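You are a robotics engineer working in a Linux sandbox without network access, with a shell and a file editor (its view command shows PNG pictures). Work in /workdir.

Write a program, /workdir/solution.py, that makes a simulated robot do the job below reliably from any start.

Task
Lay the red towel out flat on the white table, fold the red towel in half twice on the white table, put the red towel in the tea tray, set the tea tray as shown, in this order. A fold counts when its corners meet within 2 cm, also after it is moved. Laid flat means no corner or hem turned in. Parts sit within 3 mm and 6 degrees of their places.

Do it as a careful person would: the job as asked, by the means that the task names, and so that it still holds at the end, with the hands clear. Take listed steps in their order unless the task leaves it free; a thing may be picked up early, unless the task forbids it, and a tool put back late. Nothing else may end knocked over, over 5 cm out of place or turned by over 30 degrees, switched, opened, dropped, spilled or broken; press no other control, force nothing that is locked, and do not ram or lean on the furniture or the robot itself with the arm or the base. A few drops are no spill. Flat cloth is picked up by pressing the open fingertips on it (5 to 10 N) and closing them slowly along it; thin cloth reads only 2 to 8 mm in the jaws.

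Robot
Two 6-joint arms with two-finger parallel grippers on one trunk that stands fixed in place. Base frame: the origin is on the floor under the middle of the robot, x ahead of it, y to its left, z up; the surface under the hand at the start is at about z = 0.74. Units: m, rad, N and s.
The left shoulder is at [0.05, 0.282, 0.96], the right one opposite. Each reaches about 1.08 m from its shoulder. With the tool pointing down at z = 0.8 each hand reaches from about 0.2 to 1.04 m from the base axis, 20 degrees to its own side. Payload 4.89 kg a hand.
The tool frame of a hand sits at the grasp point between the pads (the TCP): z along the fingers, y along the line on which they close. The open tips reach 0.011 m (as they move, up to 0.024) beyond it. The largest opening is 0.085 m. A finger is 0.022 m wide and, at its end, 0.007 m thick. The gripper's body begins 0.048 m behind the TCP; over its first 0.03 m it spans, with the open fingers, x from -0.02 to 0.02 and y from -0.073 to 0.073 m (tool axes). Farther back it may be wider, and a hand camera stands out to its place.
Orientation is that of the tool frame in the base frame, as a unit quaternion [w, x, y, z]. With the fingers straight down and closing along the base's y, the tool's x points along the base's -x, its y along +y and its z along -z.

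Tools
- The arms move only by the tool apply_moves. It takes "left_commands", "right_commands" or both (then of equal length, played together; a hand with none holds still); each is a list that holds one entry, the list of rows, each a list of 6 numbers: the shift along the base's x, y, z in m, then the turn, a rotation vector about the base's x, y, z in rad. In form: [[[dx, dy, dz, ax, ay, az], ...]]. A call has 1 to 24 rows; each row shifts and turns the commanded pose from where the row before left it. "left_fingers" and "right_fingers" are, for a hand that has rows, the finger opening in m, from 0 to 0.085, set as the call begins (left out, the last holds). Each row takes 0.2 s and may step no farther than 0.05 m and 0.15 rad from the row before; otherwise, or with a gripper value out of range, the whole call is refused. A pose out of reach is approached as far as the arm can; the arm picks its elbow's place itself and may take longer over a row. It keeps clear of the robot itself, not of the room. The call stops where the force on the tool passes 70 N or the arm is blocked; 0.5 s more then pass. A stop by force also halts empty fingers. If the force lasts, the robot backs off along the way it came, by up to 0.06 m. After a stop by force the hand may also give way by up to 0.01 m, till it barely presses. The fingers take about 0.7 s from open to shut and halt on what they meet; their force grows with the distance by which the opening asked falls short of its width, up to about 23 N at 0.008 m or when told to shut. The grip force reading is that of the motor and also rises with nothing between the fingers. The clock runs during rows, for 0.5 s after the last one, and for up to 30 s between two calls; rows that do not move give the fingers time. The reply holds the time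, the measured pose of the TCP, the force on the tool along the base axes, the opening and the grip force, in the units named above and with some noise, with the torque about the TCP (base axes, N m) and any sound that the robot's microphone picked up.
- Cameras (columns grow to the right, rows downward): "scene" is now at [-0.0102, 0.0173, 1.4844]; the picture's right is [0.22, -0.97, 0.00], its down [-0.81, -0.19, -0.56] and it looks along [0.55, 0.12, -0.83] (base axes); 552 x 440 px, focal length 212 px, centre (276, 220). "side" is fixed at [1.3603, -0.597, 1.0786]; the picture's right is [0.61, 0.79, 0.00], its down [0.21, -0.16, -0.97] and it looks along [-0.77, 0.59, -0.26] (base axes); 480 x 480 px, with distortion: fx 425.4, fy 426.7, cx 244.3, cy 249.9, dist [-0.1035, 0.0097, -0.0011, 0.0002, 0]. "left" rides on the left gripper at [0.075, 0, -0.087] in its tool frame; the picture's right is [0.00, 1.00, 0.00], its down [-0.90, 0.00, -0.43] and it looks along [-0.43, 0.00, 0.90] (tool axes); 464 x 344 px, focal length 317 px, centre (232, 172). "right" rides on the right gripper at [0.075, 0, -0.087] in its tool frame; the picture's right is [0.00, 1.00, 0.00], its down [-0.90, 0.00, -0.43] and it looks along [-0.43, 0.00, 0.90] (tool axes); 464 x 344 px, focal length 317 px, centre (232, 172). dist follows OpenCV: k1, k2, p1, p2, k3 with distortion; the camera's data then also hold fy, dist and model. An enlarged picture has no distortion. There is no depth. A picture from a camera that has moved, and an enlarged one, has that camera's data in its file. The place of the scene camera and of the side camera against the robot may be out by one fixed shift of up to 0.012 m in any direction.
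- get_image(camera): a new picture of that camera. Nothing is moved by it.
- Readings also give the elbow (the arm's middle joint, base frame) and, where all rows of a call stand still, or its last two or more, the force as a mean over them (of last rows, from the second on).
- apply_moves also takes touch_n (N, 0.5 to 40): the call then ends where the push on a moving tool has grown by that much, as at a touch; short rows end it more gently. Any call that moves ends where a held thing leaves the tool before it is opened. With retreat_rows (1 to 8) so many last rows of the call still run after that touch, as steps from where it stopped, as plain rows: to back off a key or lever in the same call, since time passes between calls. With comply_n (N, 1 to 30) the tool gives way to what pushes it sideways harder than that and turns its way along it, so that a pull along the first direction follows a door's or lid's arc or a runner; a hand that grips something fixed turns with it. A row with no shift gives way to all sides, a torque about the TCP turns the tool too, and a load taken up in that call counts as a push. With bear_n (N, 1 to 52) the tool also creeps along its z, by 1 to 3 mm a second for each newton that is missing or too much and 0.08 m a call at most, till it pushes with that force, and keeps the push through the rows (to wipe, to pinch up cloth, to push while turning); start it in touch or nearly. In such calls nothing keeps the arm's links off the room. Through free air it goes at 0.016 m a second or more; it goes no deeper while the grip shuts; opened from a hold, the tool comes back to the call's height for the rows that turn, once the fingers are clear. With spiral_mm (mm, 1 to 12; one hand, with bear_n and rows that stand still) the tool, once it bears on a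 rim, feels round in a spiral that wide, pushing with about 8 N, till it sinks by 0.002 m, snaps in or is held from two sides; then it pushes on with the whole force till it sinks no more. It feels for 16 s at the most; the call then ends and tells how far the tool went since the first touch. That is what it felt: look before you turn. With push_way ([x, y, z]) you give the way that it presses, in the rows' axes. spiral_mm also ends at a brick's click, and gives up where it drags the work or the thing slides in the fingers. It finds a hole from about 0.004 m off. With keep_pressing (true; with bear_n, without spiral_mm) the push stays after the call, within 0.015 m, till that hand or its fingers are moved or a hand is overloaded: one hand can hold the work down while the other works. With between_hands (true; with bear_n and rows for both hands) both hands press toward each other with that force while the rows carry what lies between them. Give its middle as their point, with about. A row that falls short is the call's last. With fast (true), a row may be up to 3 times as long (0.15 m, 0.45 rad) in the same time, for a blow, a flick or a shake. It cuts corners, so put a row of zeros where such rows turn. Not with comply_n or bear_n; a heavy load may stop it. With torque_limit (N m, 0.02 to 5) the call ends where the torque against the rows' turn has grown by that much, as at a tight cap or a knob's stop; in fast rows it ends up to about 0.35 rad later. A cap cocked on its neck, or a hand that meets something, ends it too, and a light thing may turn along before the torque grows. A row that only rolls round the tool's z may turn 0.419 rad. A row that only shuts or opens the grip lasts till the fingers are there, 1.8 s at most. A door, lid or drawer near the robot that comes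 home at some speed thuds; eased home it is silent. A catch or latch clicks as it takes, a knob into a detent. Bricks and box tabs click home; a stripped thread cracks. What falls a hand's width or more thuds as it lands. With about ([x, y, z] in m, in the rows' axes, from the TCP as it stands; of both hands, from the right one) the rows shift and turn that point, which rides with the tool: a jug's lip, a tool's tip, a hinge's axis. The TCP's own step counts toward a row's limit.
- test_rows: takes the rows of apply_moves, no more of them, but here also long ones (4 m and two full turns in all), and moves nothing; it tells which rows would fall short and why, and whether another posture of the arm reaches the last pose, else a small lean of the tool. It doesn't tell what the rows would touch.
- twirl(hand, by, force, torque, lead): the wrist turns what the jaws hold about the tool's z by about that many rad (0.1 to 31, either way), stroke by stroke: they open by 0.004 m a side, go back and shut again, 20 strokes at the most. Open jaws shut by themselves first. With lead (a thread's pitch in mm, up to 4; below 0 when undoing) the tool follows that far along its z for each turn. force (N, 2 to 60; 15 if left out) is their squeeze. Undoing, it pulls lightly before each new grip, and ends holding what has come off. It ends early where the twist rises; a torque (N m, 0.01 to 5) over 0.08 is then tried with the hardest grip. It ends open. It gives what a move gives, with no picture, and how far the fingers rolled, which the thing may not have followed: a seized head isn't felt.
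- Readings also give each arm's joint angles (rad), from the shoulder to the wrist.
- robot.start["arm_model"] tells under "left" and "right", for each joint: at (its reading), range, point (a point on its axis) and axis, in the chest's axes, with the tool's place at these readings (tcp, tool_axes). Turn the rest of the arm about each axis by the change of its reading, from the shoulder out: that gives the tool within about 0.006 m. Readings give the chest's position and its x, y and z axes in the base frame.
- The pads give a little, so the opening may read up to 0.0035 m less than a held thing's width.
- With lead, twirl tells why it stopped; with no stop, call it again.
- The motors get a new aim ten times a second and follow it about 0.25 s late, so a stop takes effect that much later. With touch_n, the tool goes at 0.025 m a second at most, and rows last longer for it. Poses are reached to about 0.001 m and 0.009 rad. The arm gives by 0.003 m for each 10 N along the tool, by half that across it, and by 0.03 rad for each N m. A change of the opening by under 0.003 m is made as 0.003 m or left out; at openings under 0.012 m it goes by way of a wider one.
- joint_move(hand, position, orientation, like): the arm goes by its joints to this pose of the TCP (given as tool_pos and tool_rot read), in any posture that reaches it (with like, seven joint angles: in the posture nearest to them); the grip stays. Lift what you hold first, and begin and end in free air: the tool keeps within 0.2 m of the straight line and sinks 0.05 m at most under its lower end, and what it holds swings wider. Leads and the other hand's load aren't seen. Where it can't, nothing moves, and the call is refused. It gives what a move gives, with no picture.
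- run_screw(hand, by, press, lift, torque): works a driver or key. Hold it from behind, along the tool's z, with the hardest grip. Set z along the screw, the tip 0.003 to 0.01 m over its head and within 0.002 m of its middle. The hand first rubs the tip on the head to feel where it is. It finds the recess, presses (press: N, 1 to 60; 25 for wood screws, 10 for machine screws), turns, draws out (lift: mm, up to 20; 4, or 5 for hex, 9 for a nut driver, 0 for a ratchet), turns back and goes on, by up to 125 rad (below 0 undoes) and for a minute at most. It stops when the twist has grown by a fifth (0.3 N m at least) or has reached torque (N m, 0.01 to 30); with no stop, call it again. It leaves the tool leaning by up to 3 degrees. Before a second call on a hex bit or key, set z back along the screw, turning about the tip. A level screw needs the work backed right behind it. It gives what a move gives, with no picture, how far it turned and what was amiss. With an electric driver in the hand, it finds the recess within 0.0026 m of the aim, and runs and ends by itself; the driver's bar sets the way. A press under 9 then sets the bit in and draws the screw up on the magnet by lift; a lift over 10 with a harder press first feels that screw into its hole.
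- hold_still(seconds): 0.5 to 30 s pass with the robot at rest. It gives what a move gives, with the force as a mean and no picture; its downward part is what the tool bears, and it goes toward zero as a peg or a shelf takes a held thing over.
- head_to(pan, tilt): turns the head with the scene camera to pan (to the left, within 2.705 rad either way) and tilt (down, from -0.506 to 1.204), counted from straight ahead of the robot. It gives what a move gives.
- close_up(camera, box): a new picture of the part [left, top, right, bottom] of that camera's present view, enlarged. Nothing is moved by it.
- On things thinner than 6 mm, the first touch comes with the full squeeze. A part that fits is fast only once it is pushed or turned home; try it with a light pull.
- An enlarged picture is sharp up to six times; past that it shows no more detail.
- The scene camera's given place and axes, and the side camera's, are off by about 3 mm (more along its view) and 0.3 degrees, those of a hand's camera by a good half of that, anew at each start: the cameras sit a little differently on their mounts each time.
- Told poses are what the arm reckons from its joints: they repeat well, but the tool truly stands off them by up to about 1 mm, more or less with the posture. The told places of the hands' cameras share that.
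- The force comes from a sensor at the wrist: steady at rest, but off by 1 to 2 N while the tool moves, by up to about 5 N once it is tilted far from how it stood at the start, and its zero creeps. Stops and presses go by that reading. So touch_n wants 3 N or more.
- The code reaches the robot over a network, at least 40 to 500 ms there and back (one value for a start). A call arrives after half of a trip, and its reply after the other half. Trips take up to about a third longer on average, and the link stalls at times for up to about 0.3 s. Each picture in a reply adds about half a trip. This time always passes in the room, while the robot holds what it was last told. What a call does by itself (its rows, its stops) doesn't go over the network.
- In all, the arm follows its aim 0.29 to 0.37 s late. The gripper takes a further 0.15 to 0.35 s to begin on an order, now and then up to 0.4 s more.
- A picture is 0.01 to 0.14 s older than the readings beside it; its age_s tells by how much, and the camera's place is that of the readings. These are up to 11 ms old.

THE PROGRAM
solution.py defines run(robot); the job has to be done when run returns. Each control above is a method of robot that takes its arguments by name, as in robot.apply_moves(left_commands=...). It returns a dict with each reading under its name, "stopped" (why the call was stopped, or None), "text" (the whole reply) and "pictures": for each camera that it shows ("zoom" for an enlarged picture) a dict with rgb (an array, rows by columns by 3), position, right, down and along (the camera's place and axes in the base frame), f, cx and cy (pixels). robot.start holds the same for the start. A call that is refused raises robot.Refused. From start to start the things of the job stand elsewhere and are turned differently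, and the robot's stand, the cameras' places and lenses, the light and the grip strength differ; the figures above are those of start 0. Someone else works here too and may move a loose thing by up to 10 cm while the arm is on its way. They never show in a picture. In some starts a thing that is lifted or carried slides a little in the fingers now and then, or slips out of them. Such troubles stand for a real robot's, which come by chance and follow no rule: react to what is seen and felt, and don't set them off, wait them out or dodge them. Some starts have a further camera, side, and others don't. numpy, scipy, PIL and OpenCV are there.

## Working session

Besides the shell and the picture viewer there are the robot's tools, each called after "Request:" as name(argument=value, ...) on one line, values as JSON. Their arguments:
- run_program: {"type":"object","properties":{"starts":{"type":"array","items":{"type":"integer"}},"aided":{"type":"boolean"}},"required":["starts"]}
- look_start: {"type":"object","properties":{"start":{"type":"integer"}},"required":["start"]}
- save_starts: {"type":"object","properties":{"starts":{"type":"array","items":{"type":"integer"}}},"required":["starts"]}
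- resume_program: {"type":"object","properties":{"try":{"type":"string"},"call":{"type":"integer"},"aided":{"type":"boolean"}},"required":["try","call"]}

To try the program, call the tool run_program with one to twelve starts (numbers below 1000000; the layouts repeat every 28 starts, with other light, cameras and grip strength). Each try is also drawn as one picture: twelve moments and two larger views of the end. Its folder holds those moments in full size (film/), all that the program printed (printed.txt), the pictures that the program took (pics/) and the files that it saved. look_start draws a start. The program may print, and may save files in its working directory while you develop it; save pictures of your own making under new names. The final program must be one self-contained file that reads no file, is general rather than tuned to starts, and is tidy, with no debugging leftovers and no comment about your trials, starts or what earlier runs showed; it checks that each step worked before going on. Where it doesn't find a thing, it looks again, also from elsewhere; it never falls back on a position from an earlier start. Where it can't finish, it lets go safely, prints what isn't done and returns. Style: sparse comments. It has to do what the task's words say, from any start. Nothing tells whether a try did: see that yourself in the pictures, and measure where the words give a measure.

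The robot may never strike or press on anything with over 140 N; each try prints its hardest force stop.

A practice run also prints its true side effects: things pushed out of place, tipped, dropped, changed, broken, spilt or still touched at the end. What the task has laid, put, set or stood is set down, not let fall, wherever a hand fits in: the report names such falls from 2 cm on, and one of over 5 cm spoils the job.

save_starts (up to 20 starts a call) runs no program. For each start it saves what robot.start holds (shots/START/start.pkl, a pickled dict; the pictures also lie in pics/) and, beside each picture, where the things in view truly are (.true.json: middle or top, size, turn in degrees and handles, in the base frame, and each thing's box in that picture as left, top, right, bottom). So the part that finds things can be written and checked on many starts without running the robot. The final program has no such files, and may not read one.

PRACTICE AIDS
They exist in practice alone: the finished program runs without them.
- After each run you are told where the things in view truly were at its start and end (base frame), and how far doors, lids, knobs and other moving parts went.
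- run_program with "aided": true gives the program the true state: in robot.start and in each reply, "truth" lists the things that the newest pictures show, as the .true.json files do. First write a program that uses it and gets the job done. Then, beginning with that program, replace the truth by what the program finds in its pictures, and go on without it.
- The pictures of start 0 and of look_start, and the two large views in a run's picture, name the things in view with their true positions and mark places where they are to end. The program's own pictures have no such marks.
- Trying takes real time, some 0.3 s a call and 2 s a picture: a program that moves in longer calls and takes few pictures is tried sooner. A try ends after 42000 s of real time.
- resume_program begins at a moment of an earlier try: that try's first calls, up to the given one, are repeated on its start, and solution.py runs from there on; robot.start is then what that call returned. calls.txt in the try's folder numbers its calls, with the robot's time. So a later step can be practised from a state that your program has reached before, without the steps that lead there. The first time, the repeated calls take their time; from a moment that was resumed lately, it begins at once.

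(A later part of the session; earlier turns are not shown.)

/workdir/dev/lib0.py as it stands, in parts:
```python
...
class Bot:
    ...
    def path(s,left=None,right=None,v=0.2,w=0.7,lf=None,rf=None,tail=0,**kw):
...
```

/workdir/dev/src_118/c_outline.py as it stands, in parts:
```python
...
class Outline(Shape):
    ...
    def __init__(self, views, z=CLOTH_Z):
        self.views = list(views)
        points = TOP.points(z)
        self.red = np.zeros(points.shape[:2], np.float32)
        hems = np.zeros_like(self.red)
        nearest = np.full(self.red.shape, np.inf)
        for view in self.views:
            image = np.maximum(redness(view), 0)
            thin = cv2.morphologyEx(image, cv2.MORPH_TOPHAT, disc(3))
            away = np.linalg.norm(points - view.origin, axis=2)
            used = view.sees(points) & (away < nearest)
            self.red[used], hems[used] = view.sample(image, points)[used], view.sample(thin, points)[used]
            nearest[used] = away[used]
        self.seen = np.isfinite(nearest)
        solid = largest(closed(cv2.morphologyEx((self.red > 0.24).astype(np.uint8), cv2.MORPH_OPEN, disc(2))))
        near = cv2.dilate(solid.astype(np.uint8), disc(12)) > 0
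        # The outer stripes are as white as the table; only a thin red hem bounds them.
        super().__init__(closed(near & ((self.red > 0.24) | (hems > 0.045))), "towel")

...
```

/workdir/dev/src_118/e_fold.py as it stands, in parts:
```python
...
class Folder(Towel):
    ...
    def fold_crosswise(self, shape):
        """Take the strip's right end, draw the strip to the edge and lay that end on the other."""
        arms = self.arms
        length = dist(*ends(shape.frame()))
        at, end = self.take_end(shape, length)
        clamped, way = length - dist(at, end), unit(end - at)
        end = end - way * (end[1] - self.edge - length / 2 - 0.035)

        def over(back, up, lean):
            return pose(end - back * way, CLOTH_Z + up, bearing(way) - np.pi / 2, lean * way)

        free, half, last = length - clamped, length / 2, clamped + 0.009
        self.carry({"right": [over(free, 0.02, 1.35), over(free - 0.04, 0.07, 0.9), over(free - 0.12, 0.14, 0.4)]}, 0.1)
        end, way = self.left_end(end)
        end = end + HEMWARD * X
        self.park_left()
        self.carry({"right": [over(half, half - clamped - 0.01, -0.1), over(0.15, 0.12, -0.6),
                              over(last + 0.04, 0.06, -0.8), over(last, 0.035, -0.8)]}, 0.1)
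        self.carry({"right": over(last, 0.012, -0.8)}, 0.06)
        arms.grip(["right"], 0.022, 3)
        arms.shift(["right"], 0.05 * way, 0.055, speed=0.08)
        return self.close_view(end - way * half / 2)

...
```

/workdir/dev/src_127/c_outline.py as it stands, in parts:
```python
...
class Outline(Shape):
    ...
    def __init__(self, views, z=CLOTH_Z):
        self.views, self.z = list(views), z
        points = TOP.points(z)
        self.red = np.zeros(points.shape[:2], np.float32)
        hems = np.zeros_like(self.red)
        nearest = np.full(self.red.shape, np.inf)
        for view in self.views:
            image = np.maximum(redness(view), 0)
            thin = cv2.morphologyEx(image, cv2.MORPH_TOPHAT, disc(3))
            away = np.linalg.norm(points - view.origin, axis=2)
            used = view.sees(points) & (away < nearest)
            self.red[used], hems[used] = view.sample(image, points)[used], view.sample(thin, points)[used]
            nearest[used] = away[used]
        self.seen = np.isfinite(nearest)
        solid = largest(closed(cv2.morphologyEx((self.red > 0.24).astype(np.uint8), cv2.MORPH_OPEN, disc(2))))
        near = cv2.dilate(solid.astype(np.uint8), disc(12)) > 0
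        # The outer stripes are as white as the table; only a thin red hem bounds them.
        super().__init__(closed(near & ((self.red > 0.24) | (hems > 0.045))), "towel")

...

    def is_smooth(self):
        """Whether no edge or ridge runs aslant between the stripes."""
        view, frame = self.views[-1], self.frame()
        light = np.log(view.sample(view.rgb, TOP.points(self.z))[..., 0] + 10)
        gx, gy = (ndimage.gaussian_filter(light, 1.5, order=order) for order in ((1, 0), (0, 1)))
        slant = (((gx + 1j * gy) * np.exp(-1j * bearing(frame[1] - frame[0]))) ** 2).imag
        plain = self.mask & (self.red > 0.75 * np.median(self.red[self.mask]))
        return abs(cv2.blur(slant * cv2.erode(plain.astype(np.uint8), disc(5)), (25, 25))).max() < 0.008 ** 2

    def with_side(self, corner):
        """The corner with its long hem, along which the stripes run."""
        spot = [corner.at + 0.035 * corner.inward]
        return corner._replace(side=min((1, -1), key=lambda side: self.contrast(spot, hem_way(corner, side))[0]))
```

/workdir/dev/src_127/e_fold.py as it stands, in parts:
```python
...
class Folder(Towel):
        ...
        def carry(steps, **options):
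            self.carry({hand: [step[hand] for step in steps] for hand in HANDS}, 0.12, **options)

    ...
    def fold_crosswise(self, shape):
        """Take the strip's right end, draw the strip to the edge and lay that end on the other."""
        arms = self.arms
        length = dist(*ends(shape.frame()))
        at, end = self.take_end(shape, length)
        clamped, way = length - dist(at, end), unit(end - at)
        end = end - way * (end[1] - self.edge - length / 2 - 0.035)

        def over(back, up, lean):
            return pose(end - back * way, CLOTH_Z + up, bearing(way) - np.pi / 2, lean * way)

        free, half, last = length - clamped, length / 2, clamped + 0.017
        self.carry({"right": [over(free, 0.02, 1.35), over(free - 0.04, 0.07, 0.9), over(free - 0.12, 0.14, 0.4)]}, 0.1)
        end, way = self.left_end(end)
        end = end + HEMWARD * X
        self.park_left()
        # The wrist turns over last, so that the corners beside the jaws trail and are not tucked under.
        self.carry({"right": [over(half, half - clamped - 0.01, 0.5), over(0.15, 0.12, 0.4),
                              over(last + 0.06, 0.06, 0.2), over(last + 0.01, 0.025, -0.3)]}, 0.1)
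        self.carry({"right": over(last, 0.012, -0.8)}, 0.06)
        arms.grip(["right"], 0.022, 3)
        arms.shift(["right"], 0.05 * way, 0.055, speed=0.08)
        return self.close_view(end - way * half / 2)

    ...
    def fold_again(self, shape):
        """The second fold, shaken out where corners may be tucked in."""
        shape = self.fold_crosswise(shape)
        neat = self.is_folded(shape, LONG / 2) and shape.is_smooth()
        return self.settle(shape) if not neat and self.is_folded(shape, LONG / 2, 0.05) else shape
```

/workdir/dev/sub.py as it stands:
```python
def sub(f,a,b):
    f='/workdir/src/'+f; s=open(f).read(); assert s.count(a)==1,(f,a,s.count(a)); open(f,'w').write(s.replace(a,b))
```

Request:
run_program(starts=[260,261,262,263,264,265,266,267,268,269])

```text
start 260: the program ran to its end; ended at 3138 s after 1453 calls; force stops 0; side effects: none; picture: runs/127_start260/film.png
truly, at the start (base frame, m): red towel middle [0.93, -0.049, 0.768], its own corners [[0.955, -0.044, 0.741], [1.036, -0.049, 0.741], [0.87, -0.022, 0.755], [0.772, -0.105, 0.743]], 17% lying open; white table top [0.87, 0.085, 0.74], turned 0.0 degrees; tea tray top [0.395, -0.138, 0.744], turned 0.0 degrees; glass holder middle [0.256, 0.097, 0.755], turned 16.0 degrees; gold-rimmed tea glass middle [0.291, 0.177, 0.78], turned 1.0 degrees; glass holder middle [0.357, 0.107, 0.755], turned -4.0 degrees; gold-rimmed tea glass middle [0.367, 0.192, 0.78], turned -4.0 degrees; glass holder middle [0.442, 0.113, 0.755], turned 164.0 degrees; gold-rimmed tea glass middle [0.507, 0.193, 0.78], turned 142.0 degrees; sugar shaker middle [0.605, 0.191, 0.772], turned 1.0 degrees; hex nut middle [0.686, 0.508, 0.809], turned 93.0 degrees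; hex nut middle [0.642, 0.51, 0.809], turned 89.0 degrees; hex nut middle [0.686, 0.545, 0.809], turned 92.0 degrees; hex nut middle [0.64, 0.543, 0.809], turned 90.0 degrees; fixings tray middle [0.66, 0.57, 0.82], turned 90.0 degrees; hex nut middle [0.685, 0.58, 0.809], turned 92.0 degrees
truly, at the end (base frame, m): red towel middle [0.402, -0.136, 0.75], its own corners [[0.291, -0.051, 0.745], [0.301, -0.049, 0.749], [0.29, -0.083, 0.749], [0.313, -0.058, 0.759]], 26% lying open; white table top [0.87, 0.085, 0.74], turned 0.0 degrees; tea tray top [0.395, -0.138, 0.744], turned 0.0 degrees; glass holder middle [0.289, 0.005, 0.759], turned -13.0 degrees; gold-rimmed tea glass middle [0.289, 0.006, 0.789], turned -19.0 degrees; glass holder middle [0.355, 0.005, 0.759], turned -82.0 degrees; gold-rimmed tea glass middle [0.355, 0.005, 0.789], turned -4.0 degrees; glass holder middle [0.421, 0.005, 0.759], turned 165.0 degrees; gold-rimmed tea glass middle [0.421, 0.006, 0.789], turned 142.0 degrees; sugar shaker middle [0.492, 0.006, 0.776], turned 1.0 degrees; tea tray middle [0.395, -0.095, 0.752], turned 0.0 degrees; tea tray leaflet middle [0.44, 0.344, 0.873], turned 0.0 degrees
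truly, parts that move: button press lever turns from 0 (shut) to 80 (open) degrees: -0 at the start, -0 to -0 on the way, -0 at the end
Starting over, as this failed: put it in the tray
Looking again: the towel is not in sight
Trying again: the hanging towel is not in sight
Starting over, as this failed: put it in the tray
Looking again: the towel is not in sight
Trying again: the towel does not hang by a corner
Starting over, as this failed: fold it again
Trying again: the hanging towel is not in sight
Trying again: the hanging towel is not in sight
Trying again: the hanging towel is not in sight
Trying again: the hanging towel is not in sight
Starting over, as this failed: put it in the tray
Looking again: the towel is not in sight
Trying again: stopped in row 4 (right hand): the held thing left the tool; the commanded pose is now the measured one
Trying again: the tea glass is not where it was
Done.

start 261: the program ran to its end; ended at 1906 s after 817 calls; force stops 0; side effects: none; picture: runs/127_start261/film.png
truly, at the start (base frame, m): red towel middle [0.93, -0.099, 0.768], its own corners [[0.956, -0.094, 0.741], [1.036, -0.099, 0.741], [0.87, -0.072, 0.755], [0.772, -0.155, 0.743]], 17% lying open; white table top [0.87, 0.035, 0.74], turned 0.0 degrees; tea tray top [0.395, -0.188, 0.744], turned 0.0 degrees; glass holder middle [0.273, 0.043, 0.755], turned 1.0 degrees; gold-rimmed tea glass middle [0.544, 0.14, 0.78], turned 153.0 degrees; glass holder middle [0.271, 0.129, 0.755], turned -1.0 degrees; gold-rimmed tea glass middle [0.391, 0.078, 0.762], turned 13.0 degrees; glass holder middle [0.449, 0.065, 0.755], turned 106.0 degrees; gold-rimmed tea glass middle [0.448, 0.141, 0.781], turned 13.0 degrees; sugar shaker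 middle [0.547, 0.061, 0.772], turned -1.0 degrees; tea tray leaflet middle [0.502, 0.336, 0.875], turned 29.0 degrees; button press lever middle [0.375, 0.532, 1.125], turned to -0.0 degrees (shut 0.0, open 80.0); button press ram middle [0.36, 0.5, 0.896], slid to 0.0 (shut 0.0, open 0.042); tea tray middle [0.395, -0.145, 0.752], turned 0.0 degrees
truly, at the end (base frame, m): red towel middle [0.403, -0.178, 0.748], its own corners [[0.304, -0.1, 0.749], [0.312, -0.103, 0.762], [0.295, -0.101, 0.745], [0.292, -0.1, 0.755]], 26% lying open; white table top [0.87, 0.035, 0.74], turned 0.0 degrees; tea tray top [0.395, -0.188, 0.744], turned 0.0 degrees; glass holder middle [0.291, -0.044, 0.759], turned -45.0 degrees; gold-rimmed tea glass middle [0.604, 0.14, 0.78], turned 140.0 degrees; glass holder middle [0.421, -0.045, 0.759], turned -12.0 degrees; gold-rimmed tea glass middle [0.7, -0.281, 0.78], turned 141.0 degrees; glass holder middle [0.355, -0.045, 0.759], turned 105.0 degrees; gold-rimmed tea glass middle [0.292, -0.044, 0.789], turned 12.0 degrees; sugar shaker middle [0.547, 0.061, 0.772], turned -1.0 degrees; tea tray middle [0.395, -0.145, 0.752], turned 0.0 degrees
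truly, parts that move: button press lever turns from 0 (shut) to 80 (open) degrees: -0 at the start, -0 to -0 on the way, -0 at the end; button press ram slides from 0 (shut) to 42 (open) mm: 0 at the start, 0 to 0 on the way, 0 at the end
Trying again: the towel slipped out of the fingers
Trying again: the tea glass is not where it was
Trying again: the fallen part is not where it was
Trying again: the fallen part is not where it was
Trying again: the fallen part is not where it was
Trying again: the fallen part is not where it was
Trying again: the fallen part is not where it was
Trying again: the fallen part is not where it was
Trying again: the fallen part is not where it was
Stopped: these are not in place: tea glass, tea glass, sugar shaker
Not done: set the tray

start 262: the program ran to its end; ended at 690 s after 344 calls; force stops 0; side effects: none; picture: runs/127_start262/film.png
truly, at the start (base frame, m): red towel middle [0.93, -0.049, 0.768], its own corners [[0.955, -0.044, 0.741], [1.036, -0.049, 0.741], [0.87, -0.022, 0.755], [0.772, -0.105, 0.743]], 17% lying open; white table top [0.87, 0.085, 0.74], turned 0.0 degrees; tea tray top [0.395, -0.138, 0.744], turned 0.0 degrees; glass holder middle [0.25, 0.093, 0.755], turned -97.0 degrees; gold-rimmed tea glass middle [0.286, 0.192, 0.78], turned 6.0 degrees; glass holder middle [0.572, 0.199, 0.755], turned 175.0 degrees; gold-rimmed tea glass middle [0.368, 0.174, 0.78], turned -4.0 degrees; glass holder middle [0.414, 0.103, 0.755], turned 84.0 degrees; gold-rimmed tea glass middle [0.449, 0.189, 0.78], turned -167.0 degrees; sugar shaker middle [0.511, 0.105, 0.772], turned 17.0 degrees; tea tray leaflet middle [0.44, 0.344, 0.873], turned 0.0 degrees; button press lever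 middle [0.375, 0.582, 1.125], turned to -0.0 degrees (shut 0.0, open 80.0); upholstery button middle [0.52, 0.5, 0.806], turned 90.0 degrees; hex nut middle [0.642, 0.51, 0.809], turned 89.0 degrees; hex nut middle [0.686, 0.508, 0.809], turned 93.0 degrees; hex nut middle [0.64, 0.543, 0.809], turned 90.0 degrees
truly, at the end (base frame, m): red towel middle [0.401, -0.13, 0.75], its own corners [[0.282, -0.055, 0.745], [0.288, -0.072, 0.745], [0.306, -0.048, 0.747], [0.306, -0.048, 0.745]], 26% lying open; white table top [0.87, 0.085, 0.74], turned 0.0 degrees; tea tray top [0.393, -0.138, 0.744], turned -1.0 degrees; glass holder middle [0.291, 0.008, 0.759], turned -144.0 degrees; gold-rimmed tea glass middle [0.422, 0.006, 0.789], turned -5.0 degrees; glass holder middle [0.422, 0.006, 0.759], turned 173.0 degrees; gold-rimmed tea glass middle [0.291, 0.008, 0.789], turned -2.0 degrees; glass holder middle [0.357, 0.006, 0.759], turned -38.0 degrees; gold-rimmed tea glass middle [0.357, 0.007, 0.789], turned -168.0 degrees; sugar shaker middle [0.494, 0.002, 0.776], turned 17.0 degrees; tea tray middle [0.394, -0.095, 0.752], turned -1.0 degrees; tea tray leaflet middle [0.44, 0.344, 0.873], turned 0.0 degrees
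truly, parts that move: button press lever turns from 0 (shut) to 80 (open) degrees: -0 at the start, -0 to -0 on the way, -0 at the end; button press ram slides from 0 (shut) to 42 (open) mm: 0 at the start, 0 to 0 on the way, 0 at the end
Done.

start 263: the program ran to its end; ended at 1702 s after 774 calls; force stops 0; side effects: none; picture: runs/127_start263/film.png
truly, at the start (base frame, m): red towel middle [0.93, -0.049, 0.768], its own corners [[0.955, -0.044, 0.741], [1.036, -0.049, 0.741], [0.87, -0.022, 0.755], [0.772, -0.105, 0.743]], 17% lying open; white table top [0.87, 0.085, 0.74], turned 0.0 degrees; tea tray top [0.395, -0.138, 0.744], turned 0.0 degrees; glass holder middle [0.287, 0.117, 0.755], turned 0.0 degrees; gold-rimmed tea glass middle [0.27, 0.189, 0.78], turned -77.0 degrees; glass holder middle [0.364, 0.109, 0.755], turned 3.0 degrees; gold-rimmed tea glass middle [0.353, 0.197, 0.78], turned -13.0 degrees; glass holder middle [0.5, 0.114, 0.755], turned 93.0 degrees; gold-rimmed tea glass middle [0.553, 0.189, 0.78], turned 125.0 degrees; sugar shaker middle [0.461, 0.191, 0.772], turned -102.0 degrees; tea tray leaflet middle [0.44, 0.344, 0.873], turned 0.0 degrees; fixings tray middle [0.66, 0.57, 0.82], turned 90.0 degrees; upholstery button middle [0.52, 0.545, 0.806], turned 90.0 degrees; hex nut middle [0.641, 0.582, 0.809], turned 91.0 degrees; hex nut middle [0.685, 0.58, 0.809], turned 92.0 degrees; button press lever middle [0.375, 0.582, 1.125], turned to -0.0 degrees (shut 0.0, open 80.0)
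truly, at the end (base frame, m): red towel middle [0.405, -0.13, 0.748], its own corners [[0.289, -0.055, 0.746], [0.292, -0.054, 0.745], [0.309, -0.052, 0.752], [0.309, -0.051, 0.747]], 25% lying open; white table top [0.87, 0.085, 0.74], turned 0.0 degrees; tea tray top [0.395, -0.138, 0.744], turned 0.0 degrees; glass holder middle [0.356, 0.005, 0.759], turned -70.0 degrees; gold-rimmed tea glass middle [0.291, 0.005, 0.789], turned -88.0 degrees; glass holder middle [0.291, 0.005, 0.759], turned 37.0 degrees; gold-rimmed tea glass middle [0.356, 0.006, 0.789], turned -13.0 degrees; glass holder middle [0.42, 0.004, 0.759], turned 17.0 degrees; gold-rimmed tea glass middle [0.42, 0.004, 0.789], turned 126.0 degrees; sugar shaker middle [0.492, 0.006, 0.776], turned -101.0 degrees; tea tray middle [0.395, -0.095, 0.752], turned 0.0 degrees; tea tray leaflet middle [0.44, 0.344, 0.873], turned 0.0 degrees
truly, parts that move: button press lever turns from 0 (shut) to 80 (open) degrees: -0 at the start, -0 to -0 on the way, -0 at the end; button press ram slides from 0 (shut) to 42 (open) mm: 0 at the start, 0 to 0 on the way, 0 at the end
Starting over, as this failed: fold it again
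Starting over, as this failed: put it in the tray
Looking again: the towel is not in sight
Done.

start 264: the program ran to its end; ended at 1009 s after 442 calls; force stops 0; side effects: none; picture: runs/127_start264/film.png
truly, at the start (base frame, m): red towel middle [0.93, -0.099, 0.768], its own corners [[0.955, -0.094, 0.741], [1.036, -0.099, 0.741], [0.87, -0.072, 0.755], [0.772, -0.155, 0.743]], 17% lying open; white table top [0.87, 0.035, 0.74], turned 0.0 degrees; tea tray top [0.395, -0.188, 0.744], turned 0.0 degrees; glass holder middle [0.242, 0.051, 0.755], turned 78.0 degrees; gold-rimmed tea glass middle [0.261, 0.148, 0.78], turned -17.0 degrees; glass holder middle [0.343, 0.086, 0.755], turned -70.0 degrees; gold-rimmed tea glass middle [0.367, 0.158, 0.78], turned -1.0 degrees; glass holder middle [0.442, 0.068, 0.755], turned 8.0 degrees; gold-rimmed tea glass middle [0.454, 0.14, 0.78], turned 0.0 degrees; sugar shaker middle [0.544, 0.121, 0.772], turned 66.0 degrees; fixings tray middle [0.66, 0.52, 0.82], turned 90.0 degrees; tea tray middle [0.395, -0.145, 0.752], turned 0.0 degrees; upholstery button middle [0.52, 0.495, 0.806], turned 90.0 degrees; tea tray leaflet middle [0.439, 0.299, 0.873], turned -1.0 degrees; upholstery button middle [0.52, 0.54, 0.806], turned 90.0 degrees
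truly, at the end (base frame, m): red towel middle [0.401, -0.183, 0.748], its own corners [[0.304, -0.109, 0.75], [0.304, -0.114, 0.753], [0.288, -0.101, 0.745], [0.282, -0.109, 0.751]], 28% lying open; white table top [0.87, 0.035, 0.74], turned 0.0 degrees; tea tray top [0.395, -0.188, 0.744], turned 0.0 degrees; glass holder middle [0.29, -0.044, 0.759], turned 49.0 degrees; gold-rimmed tea glass middle [0.29, -0.044, 0.789], turned -30.0 degrees; glass holder middle [0.419, -0.045, 0.759], turned -156.0 degrees; gold-rimmed tea glass middle [0.419, -0.045, 0.789], turned -1.0 degrees; glass holder middle [0.355, -0.045, 0.759], turned -38.0 degrees; gold-rimmed tea glass middle [0.355, -0.044, 0.789], turned 0.0 degrees; sugar shaker middle [0.493, -0.046, 0.776], turned 66.0 degrees; tea tray middle [0.395, -0.145, 0.752], turned 0.0 degrees; tea tray leaflet middle [0.439, 0.299, 0.873], turned -1.0 degrees
truly, parts that move: button press lever turns from 0 (shut) to 80 (open) degrees: -0 at the start, -0 to -0 on the way, -0 at the end
Done.

start 265: the program ran to its end; ended at 1299 s after 556 calls; force stops 0; side effects: none; picture: runs/127_start265/film.png
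truly, at the start (base frame, m): red towel middle [0.93, -0.049, 0.768], its own corners [[0.955, -0.044, 0.741], [1.036, -0.049, 0.741], [0.87, -0.022, 0.755], [0.772, -0.105, 0.743]], 17% lying open; white table top [0.87, 0.085, 0.74], turned 0.0 degrees; tea tray top [0.395, -0.138, 0.744], turned 0.0 degrees; glass holder middle [0.251, 0.107, 0.755], turned -54.0 degrees; gold-rimmed tea glass middle [0.283, 0.194, 0.78], turned -10.0 degrees; glass holder middle [0.359, 0.112, 0.755], turned -24.0 degrees; gold-rimmed tea glass middle [0.401, 0.202, 0.78], turned -12.0 degrees; glass holder middle [0.448, 0.113, 0.755], turned -8.0 degrees; gold-rimmed tea glass middle [0.5, 0.198, 0.78], turned -124.0 degrees; sugar shaker middle [0.534, 0.112, 0.772], turned -7.0 degrees; hex nut middle [0.686, 0.508, 0.809], turned 93.0 degrees; hex nut middle [0.642, 0.51, 0.809], turned 89.0 degrees; hex nut middle [0.686, 0.545, 0.809], turned 92.0 degrees; hex nut middle [0.64, 0.543, 0.809], turned 90.0 degrees; fixings tray middle [0.66, 0.57, 0.82], turned 90.0 degrees; upholstery button middle [0.52, 0.5, 0.806], turned 90.0 degrees
truly, at the end (base frame, m): red towel middle [0.403, -0.129, 0.748], its own corners [[0.289, -0.056, 0.746], [0.293, -0.059, 0.745], [0.314, -0.04, 0.748], [0.292, -0.055, 0.752]], 26% lying open; white table top [0.87, 0.085, 0.74], turned 0.0 degrees; tea tray top [0.395, -0.138, 0.744], turned 0.0 degrees; glass holder middle [0.29, 0.006, 0.759], turned -113.0 degrees; gold-rimmed tea glass middle [0.29, 0.006, 0.789], turned -22.0 degrees; glass holder middle [0.356, 0.005, 0.759], turned -35.0 degrees; gold-rimmed tea glass middle [0.356, 0.005, 0.789], turned -12.0 degrees; glass holder middle [0.42, 0.005, 0.759], turned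 -8.0 degrees; gold-rimmed tea glass middle [0.42, 0.006, 0.789], turned -124.0 degrees; sugar shaker middle [0.494, 0.004, 0.776], turned -11.0 degrees; tea tray middle [0.395, -0.095, 0.752], turned 0.0 degrees; tea tray leaflet middle [0.44, 0.344, 0.873], turned 0.0 degrees
truly, parts that move: button press lever turns from 0 (shut) to 80 (open) degrees: -0 at the start, -0 to -0 on the way, -0 at the end
Starting over, as this failed: put it in the tray
Looking again: the towel is not in sight
Trying again: the glass holder has moved
Done.

start 266: the program ran to its end; ended at 9230 s after 3973 calls; force stops 0; side effects: none; picture: runs/127_start266/film.png
truly, at the start (base frame, m): red towel middle [0.93, -0.049, 0.768], its own corners [[0.955, -0.044, 0.741], [1.036, -0.049, 0.741], [0.87, -0.022, 0.755], [0.772, -0.105, 0.743]], 17% lying open; white table top [0.87, 0.085, 0.74], turned 0.0 degrees; tea tray top [0.395, -0.138, 0.744], turned 0.0 degrees; glass holder middle [0.264, 0.096, 0.755], turned 17.0 degrees; gold-rimmed tea glass middle [0.468, 0.099, 0.78], turned 77.0 degrees; glass holder middle [0.34, 0.101, 0.755], turned -13.0 degrees; gold-rimmed tea glass middle [0.351, 0.189, 0.78], turned 18.0 degrees; glass holder middle [0.538, 0.183, 0.755], turned -140.0 degrees; gold-rimmed tea glass middle [0.44, 0.192, 0.78], turned 0.0 degrees; sugar shaker middle [0.272, 0.189, 0.772], turned 78.0 degrees; hex nut middle [0.641, 0.511, 0.809], turned 89.0 degrees; hex nut middle [0.686, 0.509, 0.809], turned 93.0 degrees; hex nut middle [0.64, 0.544, 0.809], turned 90.0 degrees; hex nut middle [0.686, 0.545, 0.809], turned 92.0 degrees; upholstery button middle [0.52, 0.5, 0.806], turned 90.0 degrees; tea tray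 leaflet middle [0.44, 0.344, 0.873], turned 0.0 degrees
truly, at the end (base frame, m): red towel middle [0.396, -0.131, 0.749], its own corners [[0.276, -0.056, 0.758], [0.289, -0.048, 0.751], [0.307, -0.047, 0.755], [0.305, -0.051, 0.755]], 26% lying open; white table top [0.87, 0.085, 0.74], turned 0.0 degrees; tea tray top [0.395, -0.138, 0.744], turned 0.0 degrees; glass holder middle [0.29, 0.005, 0.759], turned -22.0 degrees; gold-rimmed tea glass middle [0.289, 0.005, 0.789], turned 77.0 degrees; glass holder middle [0.355, 0.006, 0.759], turned -47.0 degrees; gold-rimmed tea glass middle [0.355, 0.006, 0.789], turned 17.0 degrees; glass holder middle [0.421, 0.005, 0.759], turned -138.0 degrees; gold-rimmed tea glass middle [0.42, 0.005, 0.789], turned -1.0 degrees; sugar shaker middle [0.492, 0.005, 0.776], turned 66.0 degrees; tea tray middle [0.395, -0.095, 0.752], turned 0.0 degrees; tea tray leaflet middle [0.44, 0.344, 0.873], turned 0.0 degrees
truly, parts that move: button press lever turns from 0 (shut) to 80 (open) degrees: -0 at the start, -0 to -0 on the way, -0 at the end
Starting over, as this failed: put it in the tray
Looking again: the towel is not in sight
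Trying again: the hanging towel is not in sight
Trying again: stopped in row 19 (left hand): the held thing left the tool; the commanded pose is now the measured one
Starting over, as this failed: put it in the tray
Looking again: the towel is not in sight
Trying again: the hanging towel is not in sight
Starting over, as this failed: fold it again
Trying again: there is no room for the hand at a corner
Starting over, as this failed: fold it again
Trying again: the hanging towel is not in sight
Starting over, as this failed: fold it again
Trying again: there is no room for the hand at a corner
Starting over, as this failed: fold it once
Done.

start 267: the program ran to its end; ended at 644 s after 334 calls; force stops 0; side effects: none; picture: runs/127_start267/film.png
truly, at the start (base frame, m): red towel middle [0.93, -0.049, 0.768], its own corners [[0.955, -0.044, 0.741], [1.036, -0.049, 0.741], [0.87, -0.022, 0.755], [0.772, -0.105, 0.743]], 17% lying open; white table top [0.87, 0.085, 0.74], turned 0.0 degrees; tea tray top [0.395, -0.138, 0.744], turned 0.0 degrees; glass holder middle [0.244, 0.095, 0.755], turned 1.0 degrees; gold-rimmed tea glass middle [0.28, 0.195, 0.78], turned -160.0 degrees; glass holder middle [0.362, 0.095, 0.755], turned -7.0 degrees; gold-rimmed tea glass middle [0.37, 0.183, 0.78], turned -26.0 degrees; glass holder middle [0.439, 0.097, 0.755], turned -12.0 degrees; gold-rimmed tea glass middle [0.492, 0.19, 0.78], turned 51.0 degrees; sugar shaker middle [0.514, 0.102, 0.772], turned -5.0 degrees; tea tray leaflet middle [0.44, 0.344, 0.873], turned 0.0 degrees; upholstery button middle [0.52, 0.5, 0.806], turned 90.0 degrees; tea tray middle [0.395, -0.095, 0.752], turned 0.0 degrees; button press lever middle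 [0.375, 0.582, 1.125], turned to -0.0 degrees (shut 0.0, open 80.0); button press ram middle [0.36, 0.55, 0.896], slid to 0.0 (shut 0.0, open 0.042); fixings tray middle [0.66, 0.57, 0.82], turned 90.0 degrees
truly, at the end (base frame, m): red towel middle [0.403, -0.135, 0.748], its own corners [[0.298, -0.051, 0.745], [0.296, -0.063, 0.745], [0.311, -0.046, 0.747], [0.295, -0.064, 0.748]], 26% lying open; white table top [0.87, 0.085, 0.74], turned 0.0 degrees; tea tray top [0.395, -0.138, 0.744], turned 0.0 degrees; glass holder middle [0.42, 0.006, 0.759], turned -46.0 degrees; gold-rimmed tea glass middle [0.355, 0.007, 0.789], turned -173.0 degrees; glass holder middle [0.29, 0.006, 0.759], turned -139.0 degrees; gold-rimmed tea glass middle [0.29, 0.006, 0.789], turned -27.0 degrees; glass holder middle [0.355, 0.006, 0.759], turned -14.0 degrees; gold-rimmed tea glass middle [0.42, 0.005, 0.789], turned 51.0 degrees; sugar shaker middle [0.494, 0.005, 0.776], turned -10.0 degrees; tea tray middle [0.395, -0.095, 0.752], turned 0.0 degrees; tea tray leaflet middle [0.44, 0.344, 0.873], turned 0.0 degrees
truly, parts that move: button press lever turns from 0 (shut) to 80 (open) degrees: -0 at the start, -0 to -0 on the way, -0 at the end; button press ram slides from 0 (shut) to 42 (open) mm: 0 at the start, 0 to 0 on the way, 0 at the end
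Trying again: the glass holder is not where it was
Trying again: stopped in row 8 (right hand): the held thing left the tool; the commanded pose is now the measured one
Done.

start 268: the program ran to its end; ended at 556 s after 294 calls; force stops 0; side effects: none; picture: runs/127_start268/film.png
truly, at the start (base frame, m): red towel middle [0.93, -0.049, 0.768], its own corners [[0.955, -0.044, 0.741], [1.036, -0.049, 0.741], [0.87, -0.022, 0.755], [0.772, -0.105, 0.743]], 17% lying open; white table top [0.87, 0.085, 0.74], turned 0.0 degrees; tea tray top [0.395, -0.138, 0.744], turned 0.0 degrees; glass holder middle [0.347, 0.111, 0.755], turned -88.0 degrees; gold-rimmed tea glass middle [0.256, 0.119, 0.78], turned 77.0 degrees; glass holder middle [0.444, 0.107, 0.755], turned 107.0 degrees; gold-rimmed tea glass middle [0.365, 0.206, 0.78], turned -4.0 degrees; glass holder middle [0.552, 0.2, 0.755], turned 160.0 degrees; gold-rimmed tea glass middle [0.446, 0.199, 0.78], turned -6.0 degrees; sugar shaker middle [0.528, 0.112, 0.772], turned -17.0 degrees; tea tray leaflet middle [0.44, 0.344, 0.873], turned 0.0 degrees; upholstery button middle [0.52, 0.5, 0.806], turned 90.0 degrees; button press lever middle [0.375, 0.582, 1.125], turned to -0.0 degrees (shut 0.0, open 80.0); hex nut middle [0.642, 0.51, 0.809], turned 89.0 degrees; hex nut middle [0.686, 0.508, 0.809], turned 93.0 degrees; upholstery button middle [0.52, 0.545, 0.806], turned 90.0 degrees
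truly, at the end (base frame, m): red towel middle [0.402, -0.132, 0.751], its own corners [[0.3, -0.05, 0.746], [0.299, -0.057, 0.745], [0.304, -0.054, 0.75], [0.294, -0.055, 0.747]], 26% lying open; white table top [0.87, 0.085, 0.74], turned 0.0 degrees; tea tray top [0.395, -0.138, 0.744], turned 0.0 degrees; glass holder middle [0.29, 0.007, 0.759], turned -117.0 degrees; gold-rimmed tea glass middle [0.29, 0.007, 0.789], turned 66.0 degrees; glass holder middle [0.354, 0.006, 0.759], turned 67.0 degrees; gold-rimmed tea glass middle [0.42, 0.006, 0.789], turned -4.0 degrees; glass holder middle [0.42, 0.006, 0.759], turned 132.0 degrees; gold-rimmed tea glass middle [0.353, 0.006, 0.789], turned -6.0 degrees; sugar shaker middle [0.494, 0.004, 0.776], turned -17.0 degrees; tea tray middle [0.395, -0.095, 0.752], turned 0.0 degrees; tea tray leaflet middle [0.44, 0.344, 0.873], turned 0.0 degrees
truly, parts that move: button press lever turns from 0 (shut) to 80 (open) degrees: -0 at the start, -0 to -0 on the way, -0 at the end; button press ram slides from 0 (shut) to 42 (open) mm: 0 at the start, 0 to 0 on the way, 0 at the end
Done.

start 269: the program ran to its end; ended at 10549 s after 4174 calls; force stops 0; side effects: none; picture: runs/127_start269/film.png
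truly, at the start (base frame, m): red towel middle [0.93, -0.099, 0.768], its own corners [[0.955, -0.094, 0.741], [1.036, -0.099, 0.741], [0.87, -0.072, 0.755], [0.772, -0.155, 0.743]], 17% lying open; white table top [0.87, 0.035, 0.74], turned 0.0 degrees; tea tray top [0.395, -0.188, 0.744], turned 0.0 degrees; glass holder middle [0.256, 0.053, 0.755], turned -4.0 degrees; gold-rimmed tea glass middle [0.28, 0.132, 0.78], turned -14.0 degrees; glass holder middle [0.343, 0.052, 0.755], turned -3.0 degrees; gold-rimmed tea glass middle [0.395, 0.134, 0.78], turned -36.0 degrees; glass holder middle [0.503, 0.129, 0.755], turned -72.0 degrees; gold-rimmed tea glass middle [0.591, 0.137, 0.78], turned 113.0 degrees; sugar shaker middle [0.468, 0.046, 0.772], turned -7.0 degrees; tea tray leaflet middle [0.436, 0.303, 0.873], turned -1.0 degrees; upholstery button middle [0.52, 0.45, 0.806], turned 90.0 degrees; tea tray middle [0.395, -0.145, 0.752], turned 0.0 degrees; button press lever middle [0.375, 0.532, 1.125], turned to -0.0 degrees (shut 0.0, open 80.0); button press ram middle [0.36, 0.5, 0.896], slid to 0.0 (shut 0.0, open 0.042); upholstery button middle [0.52, 0.495, 0.806], turned 90.0 degrees
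truly, at the end (base frame, m): red towel middle [0.815, -0.086, 0.743], its own corners [[0.886, 0.143, 0.741], [0.888, 0.143, 0.742], [0.886, -0.31, 0.742], [0.885, -0.316, 0.741]], 51% lying open; white table top [0.87, 0.035, 0.74], turned 0.0 degrees; tea tray top [0.395, -0.188, 0.744], turned 0.0 degrees; glass holder middle [0.256, 0.053, 0.755], turned -4.0 degrees; gold-rimmed tea glass middle [0.28, 0.132, 0.78], turned -14.0 degrees; glass holder middle [0.343, 0.052, 0.755], turned -3.0 degrees; gold-rimmed tea glass middle [0.395, 0.134, 0.78], turned -36.0 degrees; glass holder middle [0.503, 0.129, 0.755], turned -72.0 degrees; gold-rimmed tea glass middle [0.591, 0.137, 0.78], turned 114.0 degrees; sugar shaker middle [0.468, 0.046, 0.772], turned -7.0 degrees
truly, parts that move: button press lever turns from 0 (shut) to 80 (open) degrees: -0 at the start, -0 to -0 on the way, -0 at the end; button press ram slides from 0 (shut) to 42 (open) mm: 0 at the start, 0 to 0 on the way, 0 at the end
Starting over, as this failed: put it in the tray
Looking again: the towel is not in sight
Starting over, as this failed: put it in the tray
Looking again: the towel is not in sight
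Trying again: the hanging towel is not in sight
Starting over, as this failed: fold it again
Starting over, as this failed: put it in the tray
Looking again: the towel is not in sight
Starting over, as this failed: fold it once
Starting over, as this failed: put it in the tray
Looking again: the towel is not in sight
Trying again: the towel does not hang by a corner
Trying again: the towel does not hang by a corner
Starting over, as this failed: fold it again
Starting over, as this failed: fold it again
Stopped: the towel does not stay folded
Not done: fold it again, put it in the tray, set the tray
```

```bash
cd /workdir; python3 - <<'E'
import sys,re; sys.path.insert(0,'dev')
from sub import sub
sub('e_fold.py','''        # The wrist turns over last, so that the corners beside the jaws trail and are not tucked under.
        self.carry({"right": [over(half, half - clamped - 0.01, 0.5), over(0.15, 0.12, 0.4),
                              over(last + 0.06, 0.06, 0.2), over(last + 0.01, 0.025, -0.3)]}, 0.1)
''','''        self.carry({"right": [over(half, half - clamped - 0.01, -0.1), over(0.15, 0.12, -0.6),
                              over(last + 0.04, 0.06, -0.8), over(last, 0.035, -0.8)]}, 0.1)
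''')
sub('e_fold.py','clamped + 0.017','clamped + 0.009')
sub('e_fold.py',' and shape.is_smooth()','')
s=open('src/c_outline.py').read(); a=s.index('    def is_smooth'); b=s.index('    def with_side')
open('src/c_outline.py','w').write(s[:a]+s[b:])
sub('c_outline.py','self.views, self.z = list(views), z','self.views = list(views)')
E
./mk.sh; python3 -c "import solution"; grep -n "\.z\b" solution.py; diff dev/sol_119.py solution.py
```

```text
667c667
<         for inward in (0.3, -0.2, 0.7):
---
>         for inward in (0.3, 0.65, 0.15):
718c718
<         for way, least in ((-1, 0.2), (1, 0.2), (-1, -0.3)):
---
>         for way, least, widest in ((-1, 0.2, 1.87), (1, 0.2, 1.87), (-1, -0.3, 2.6)):
723c723,724
<             loose = [c for c in self.free_corners(shape) if dist(c.at, in_hand.at) > 0.34 and dist(c.at, laid) > 0.1]
---
>             loose = [c for c in self.free_corners(shape, widest)
>                      if dist(c.at, in_hand.at) > 0.34 and dist(c.at, laid) > 0.1]
765a767
>         hands = [hand for hand in hands if all(arms.pose(hand)[2] > arms.pose(other)[2] - 0.1 for other in hands)]
767c769,770
<             arms.travel({hand: pose((0.6, 0.27 * SIDE[hand]), 1.09)}, 0.95, fingers=OPEN)
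---
>             arms.grip([hand], OPEN, 3)
>             arms.travel({hand: pose((0.6, 0.27 * SIDE[hand]), 1.09)}, 0.95)
772c775
<             end = pose((NEAR + 0.06, self.mid + SIDE[hand] * gap / 2), CLOTH_Z + 0.015, here[3],
---
>             end = pose((NEAR + 0.08, self.mid + SIDE[hand] * gap / 2), CLOTH_Z + 0.015, here[3],
774c777
<             paths[hand] = [shifted(here, z=max(0.03, 1.0 - here[2]))] + drape(end, -X, 0.2, 0.0)
---
>             paths[hand] = [shifted(here, z=max(0.0, 1.0 - here[2]))] + drape(end, -X, 0.2, 0.0)
985,987c988,989
<         if not self.is_folded(shape, LONG / 2) and self.is_folded(shape, LONG / 2, 0.05):
<             return self.settle(shape)
<         return shape
---
>         neat = self.is_folded(shape, LONG / 2)
>         return self.settle(shape) if not neat and self.is_folded(shape, LONG / 2, 0.05) else shape
```

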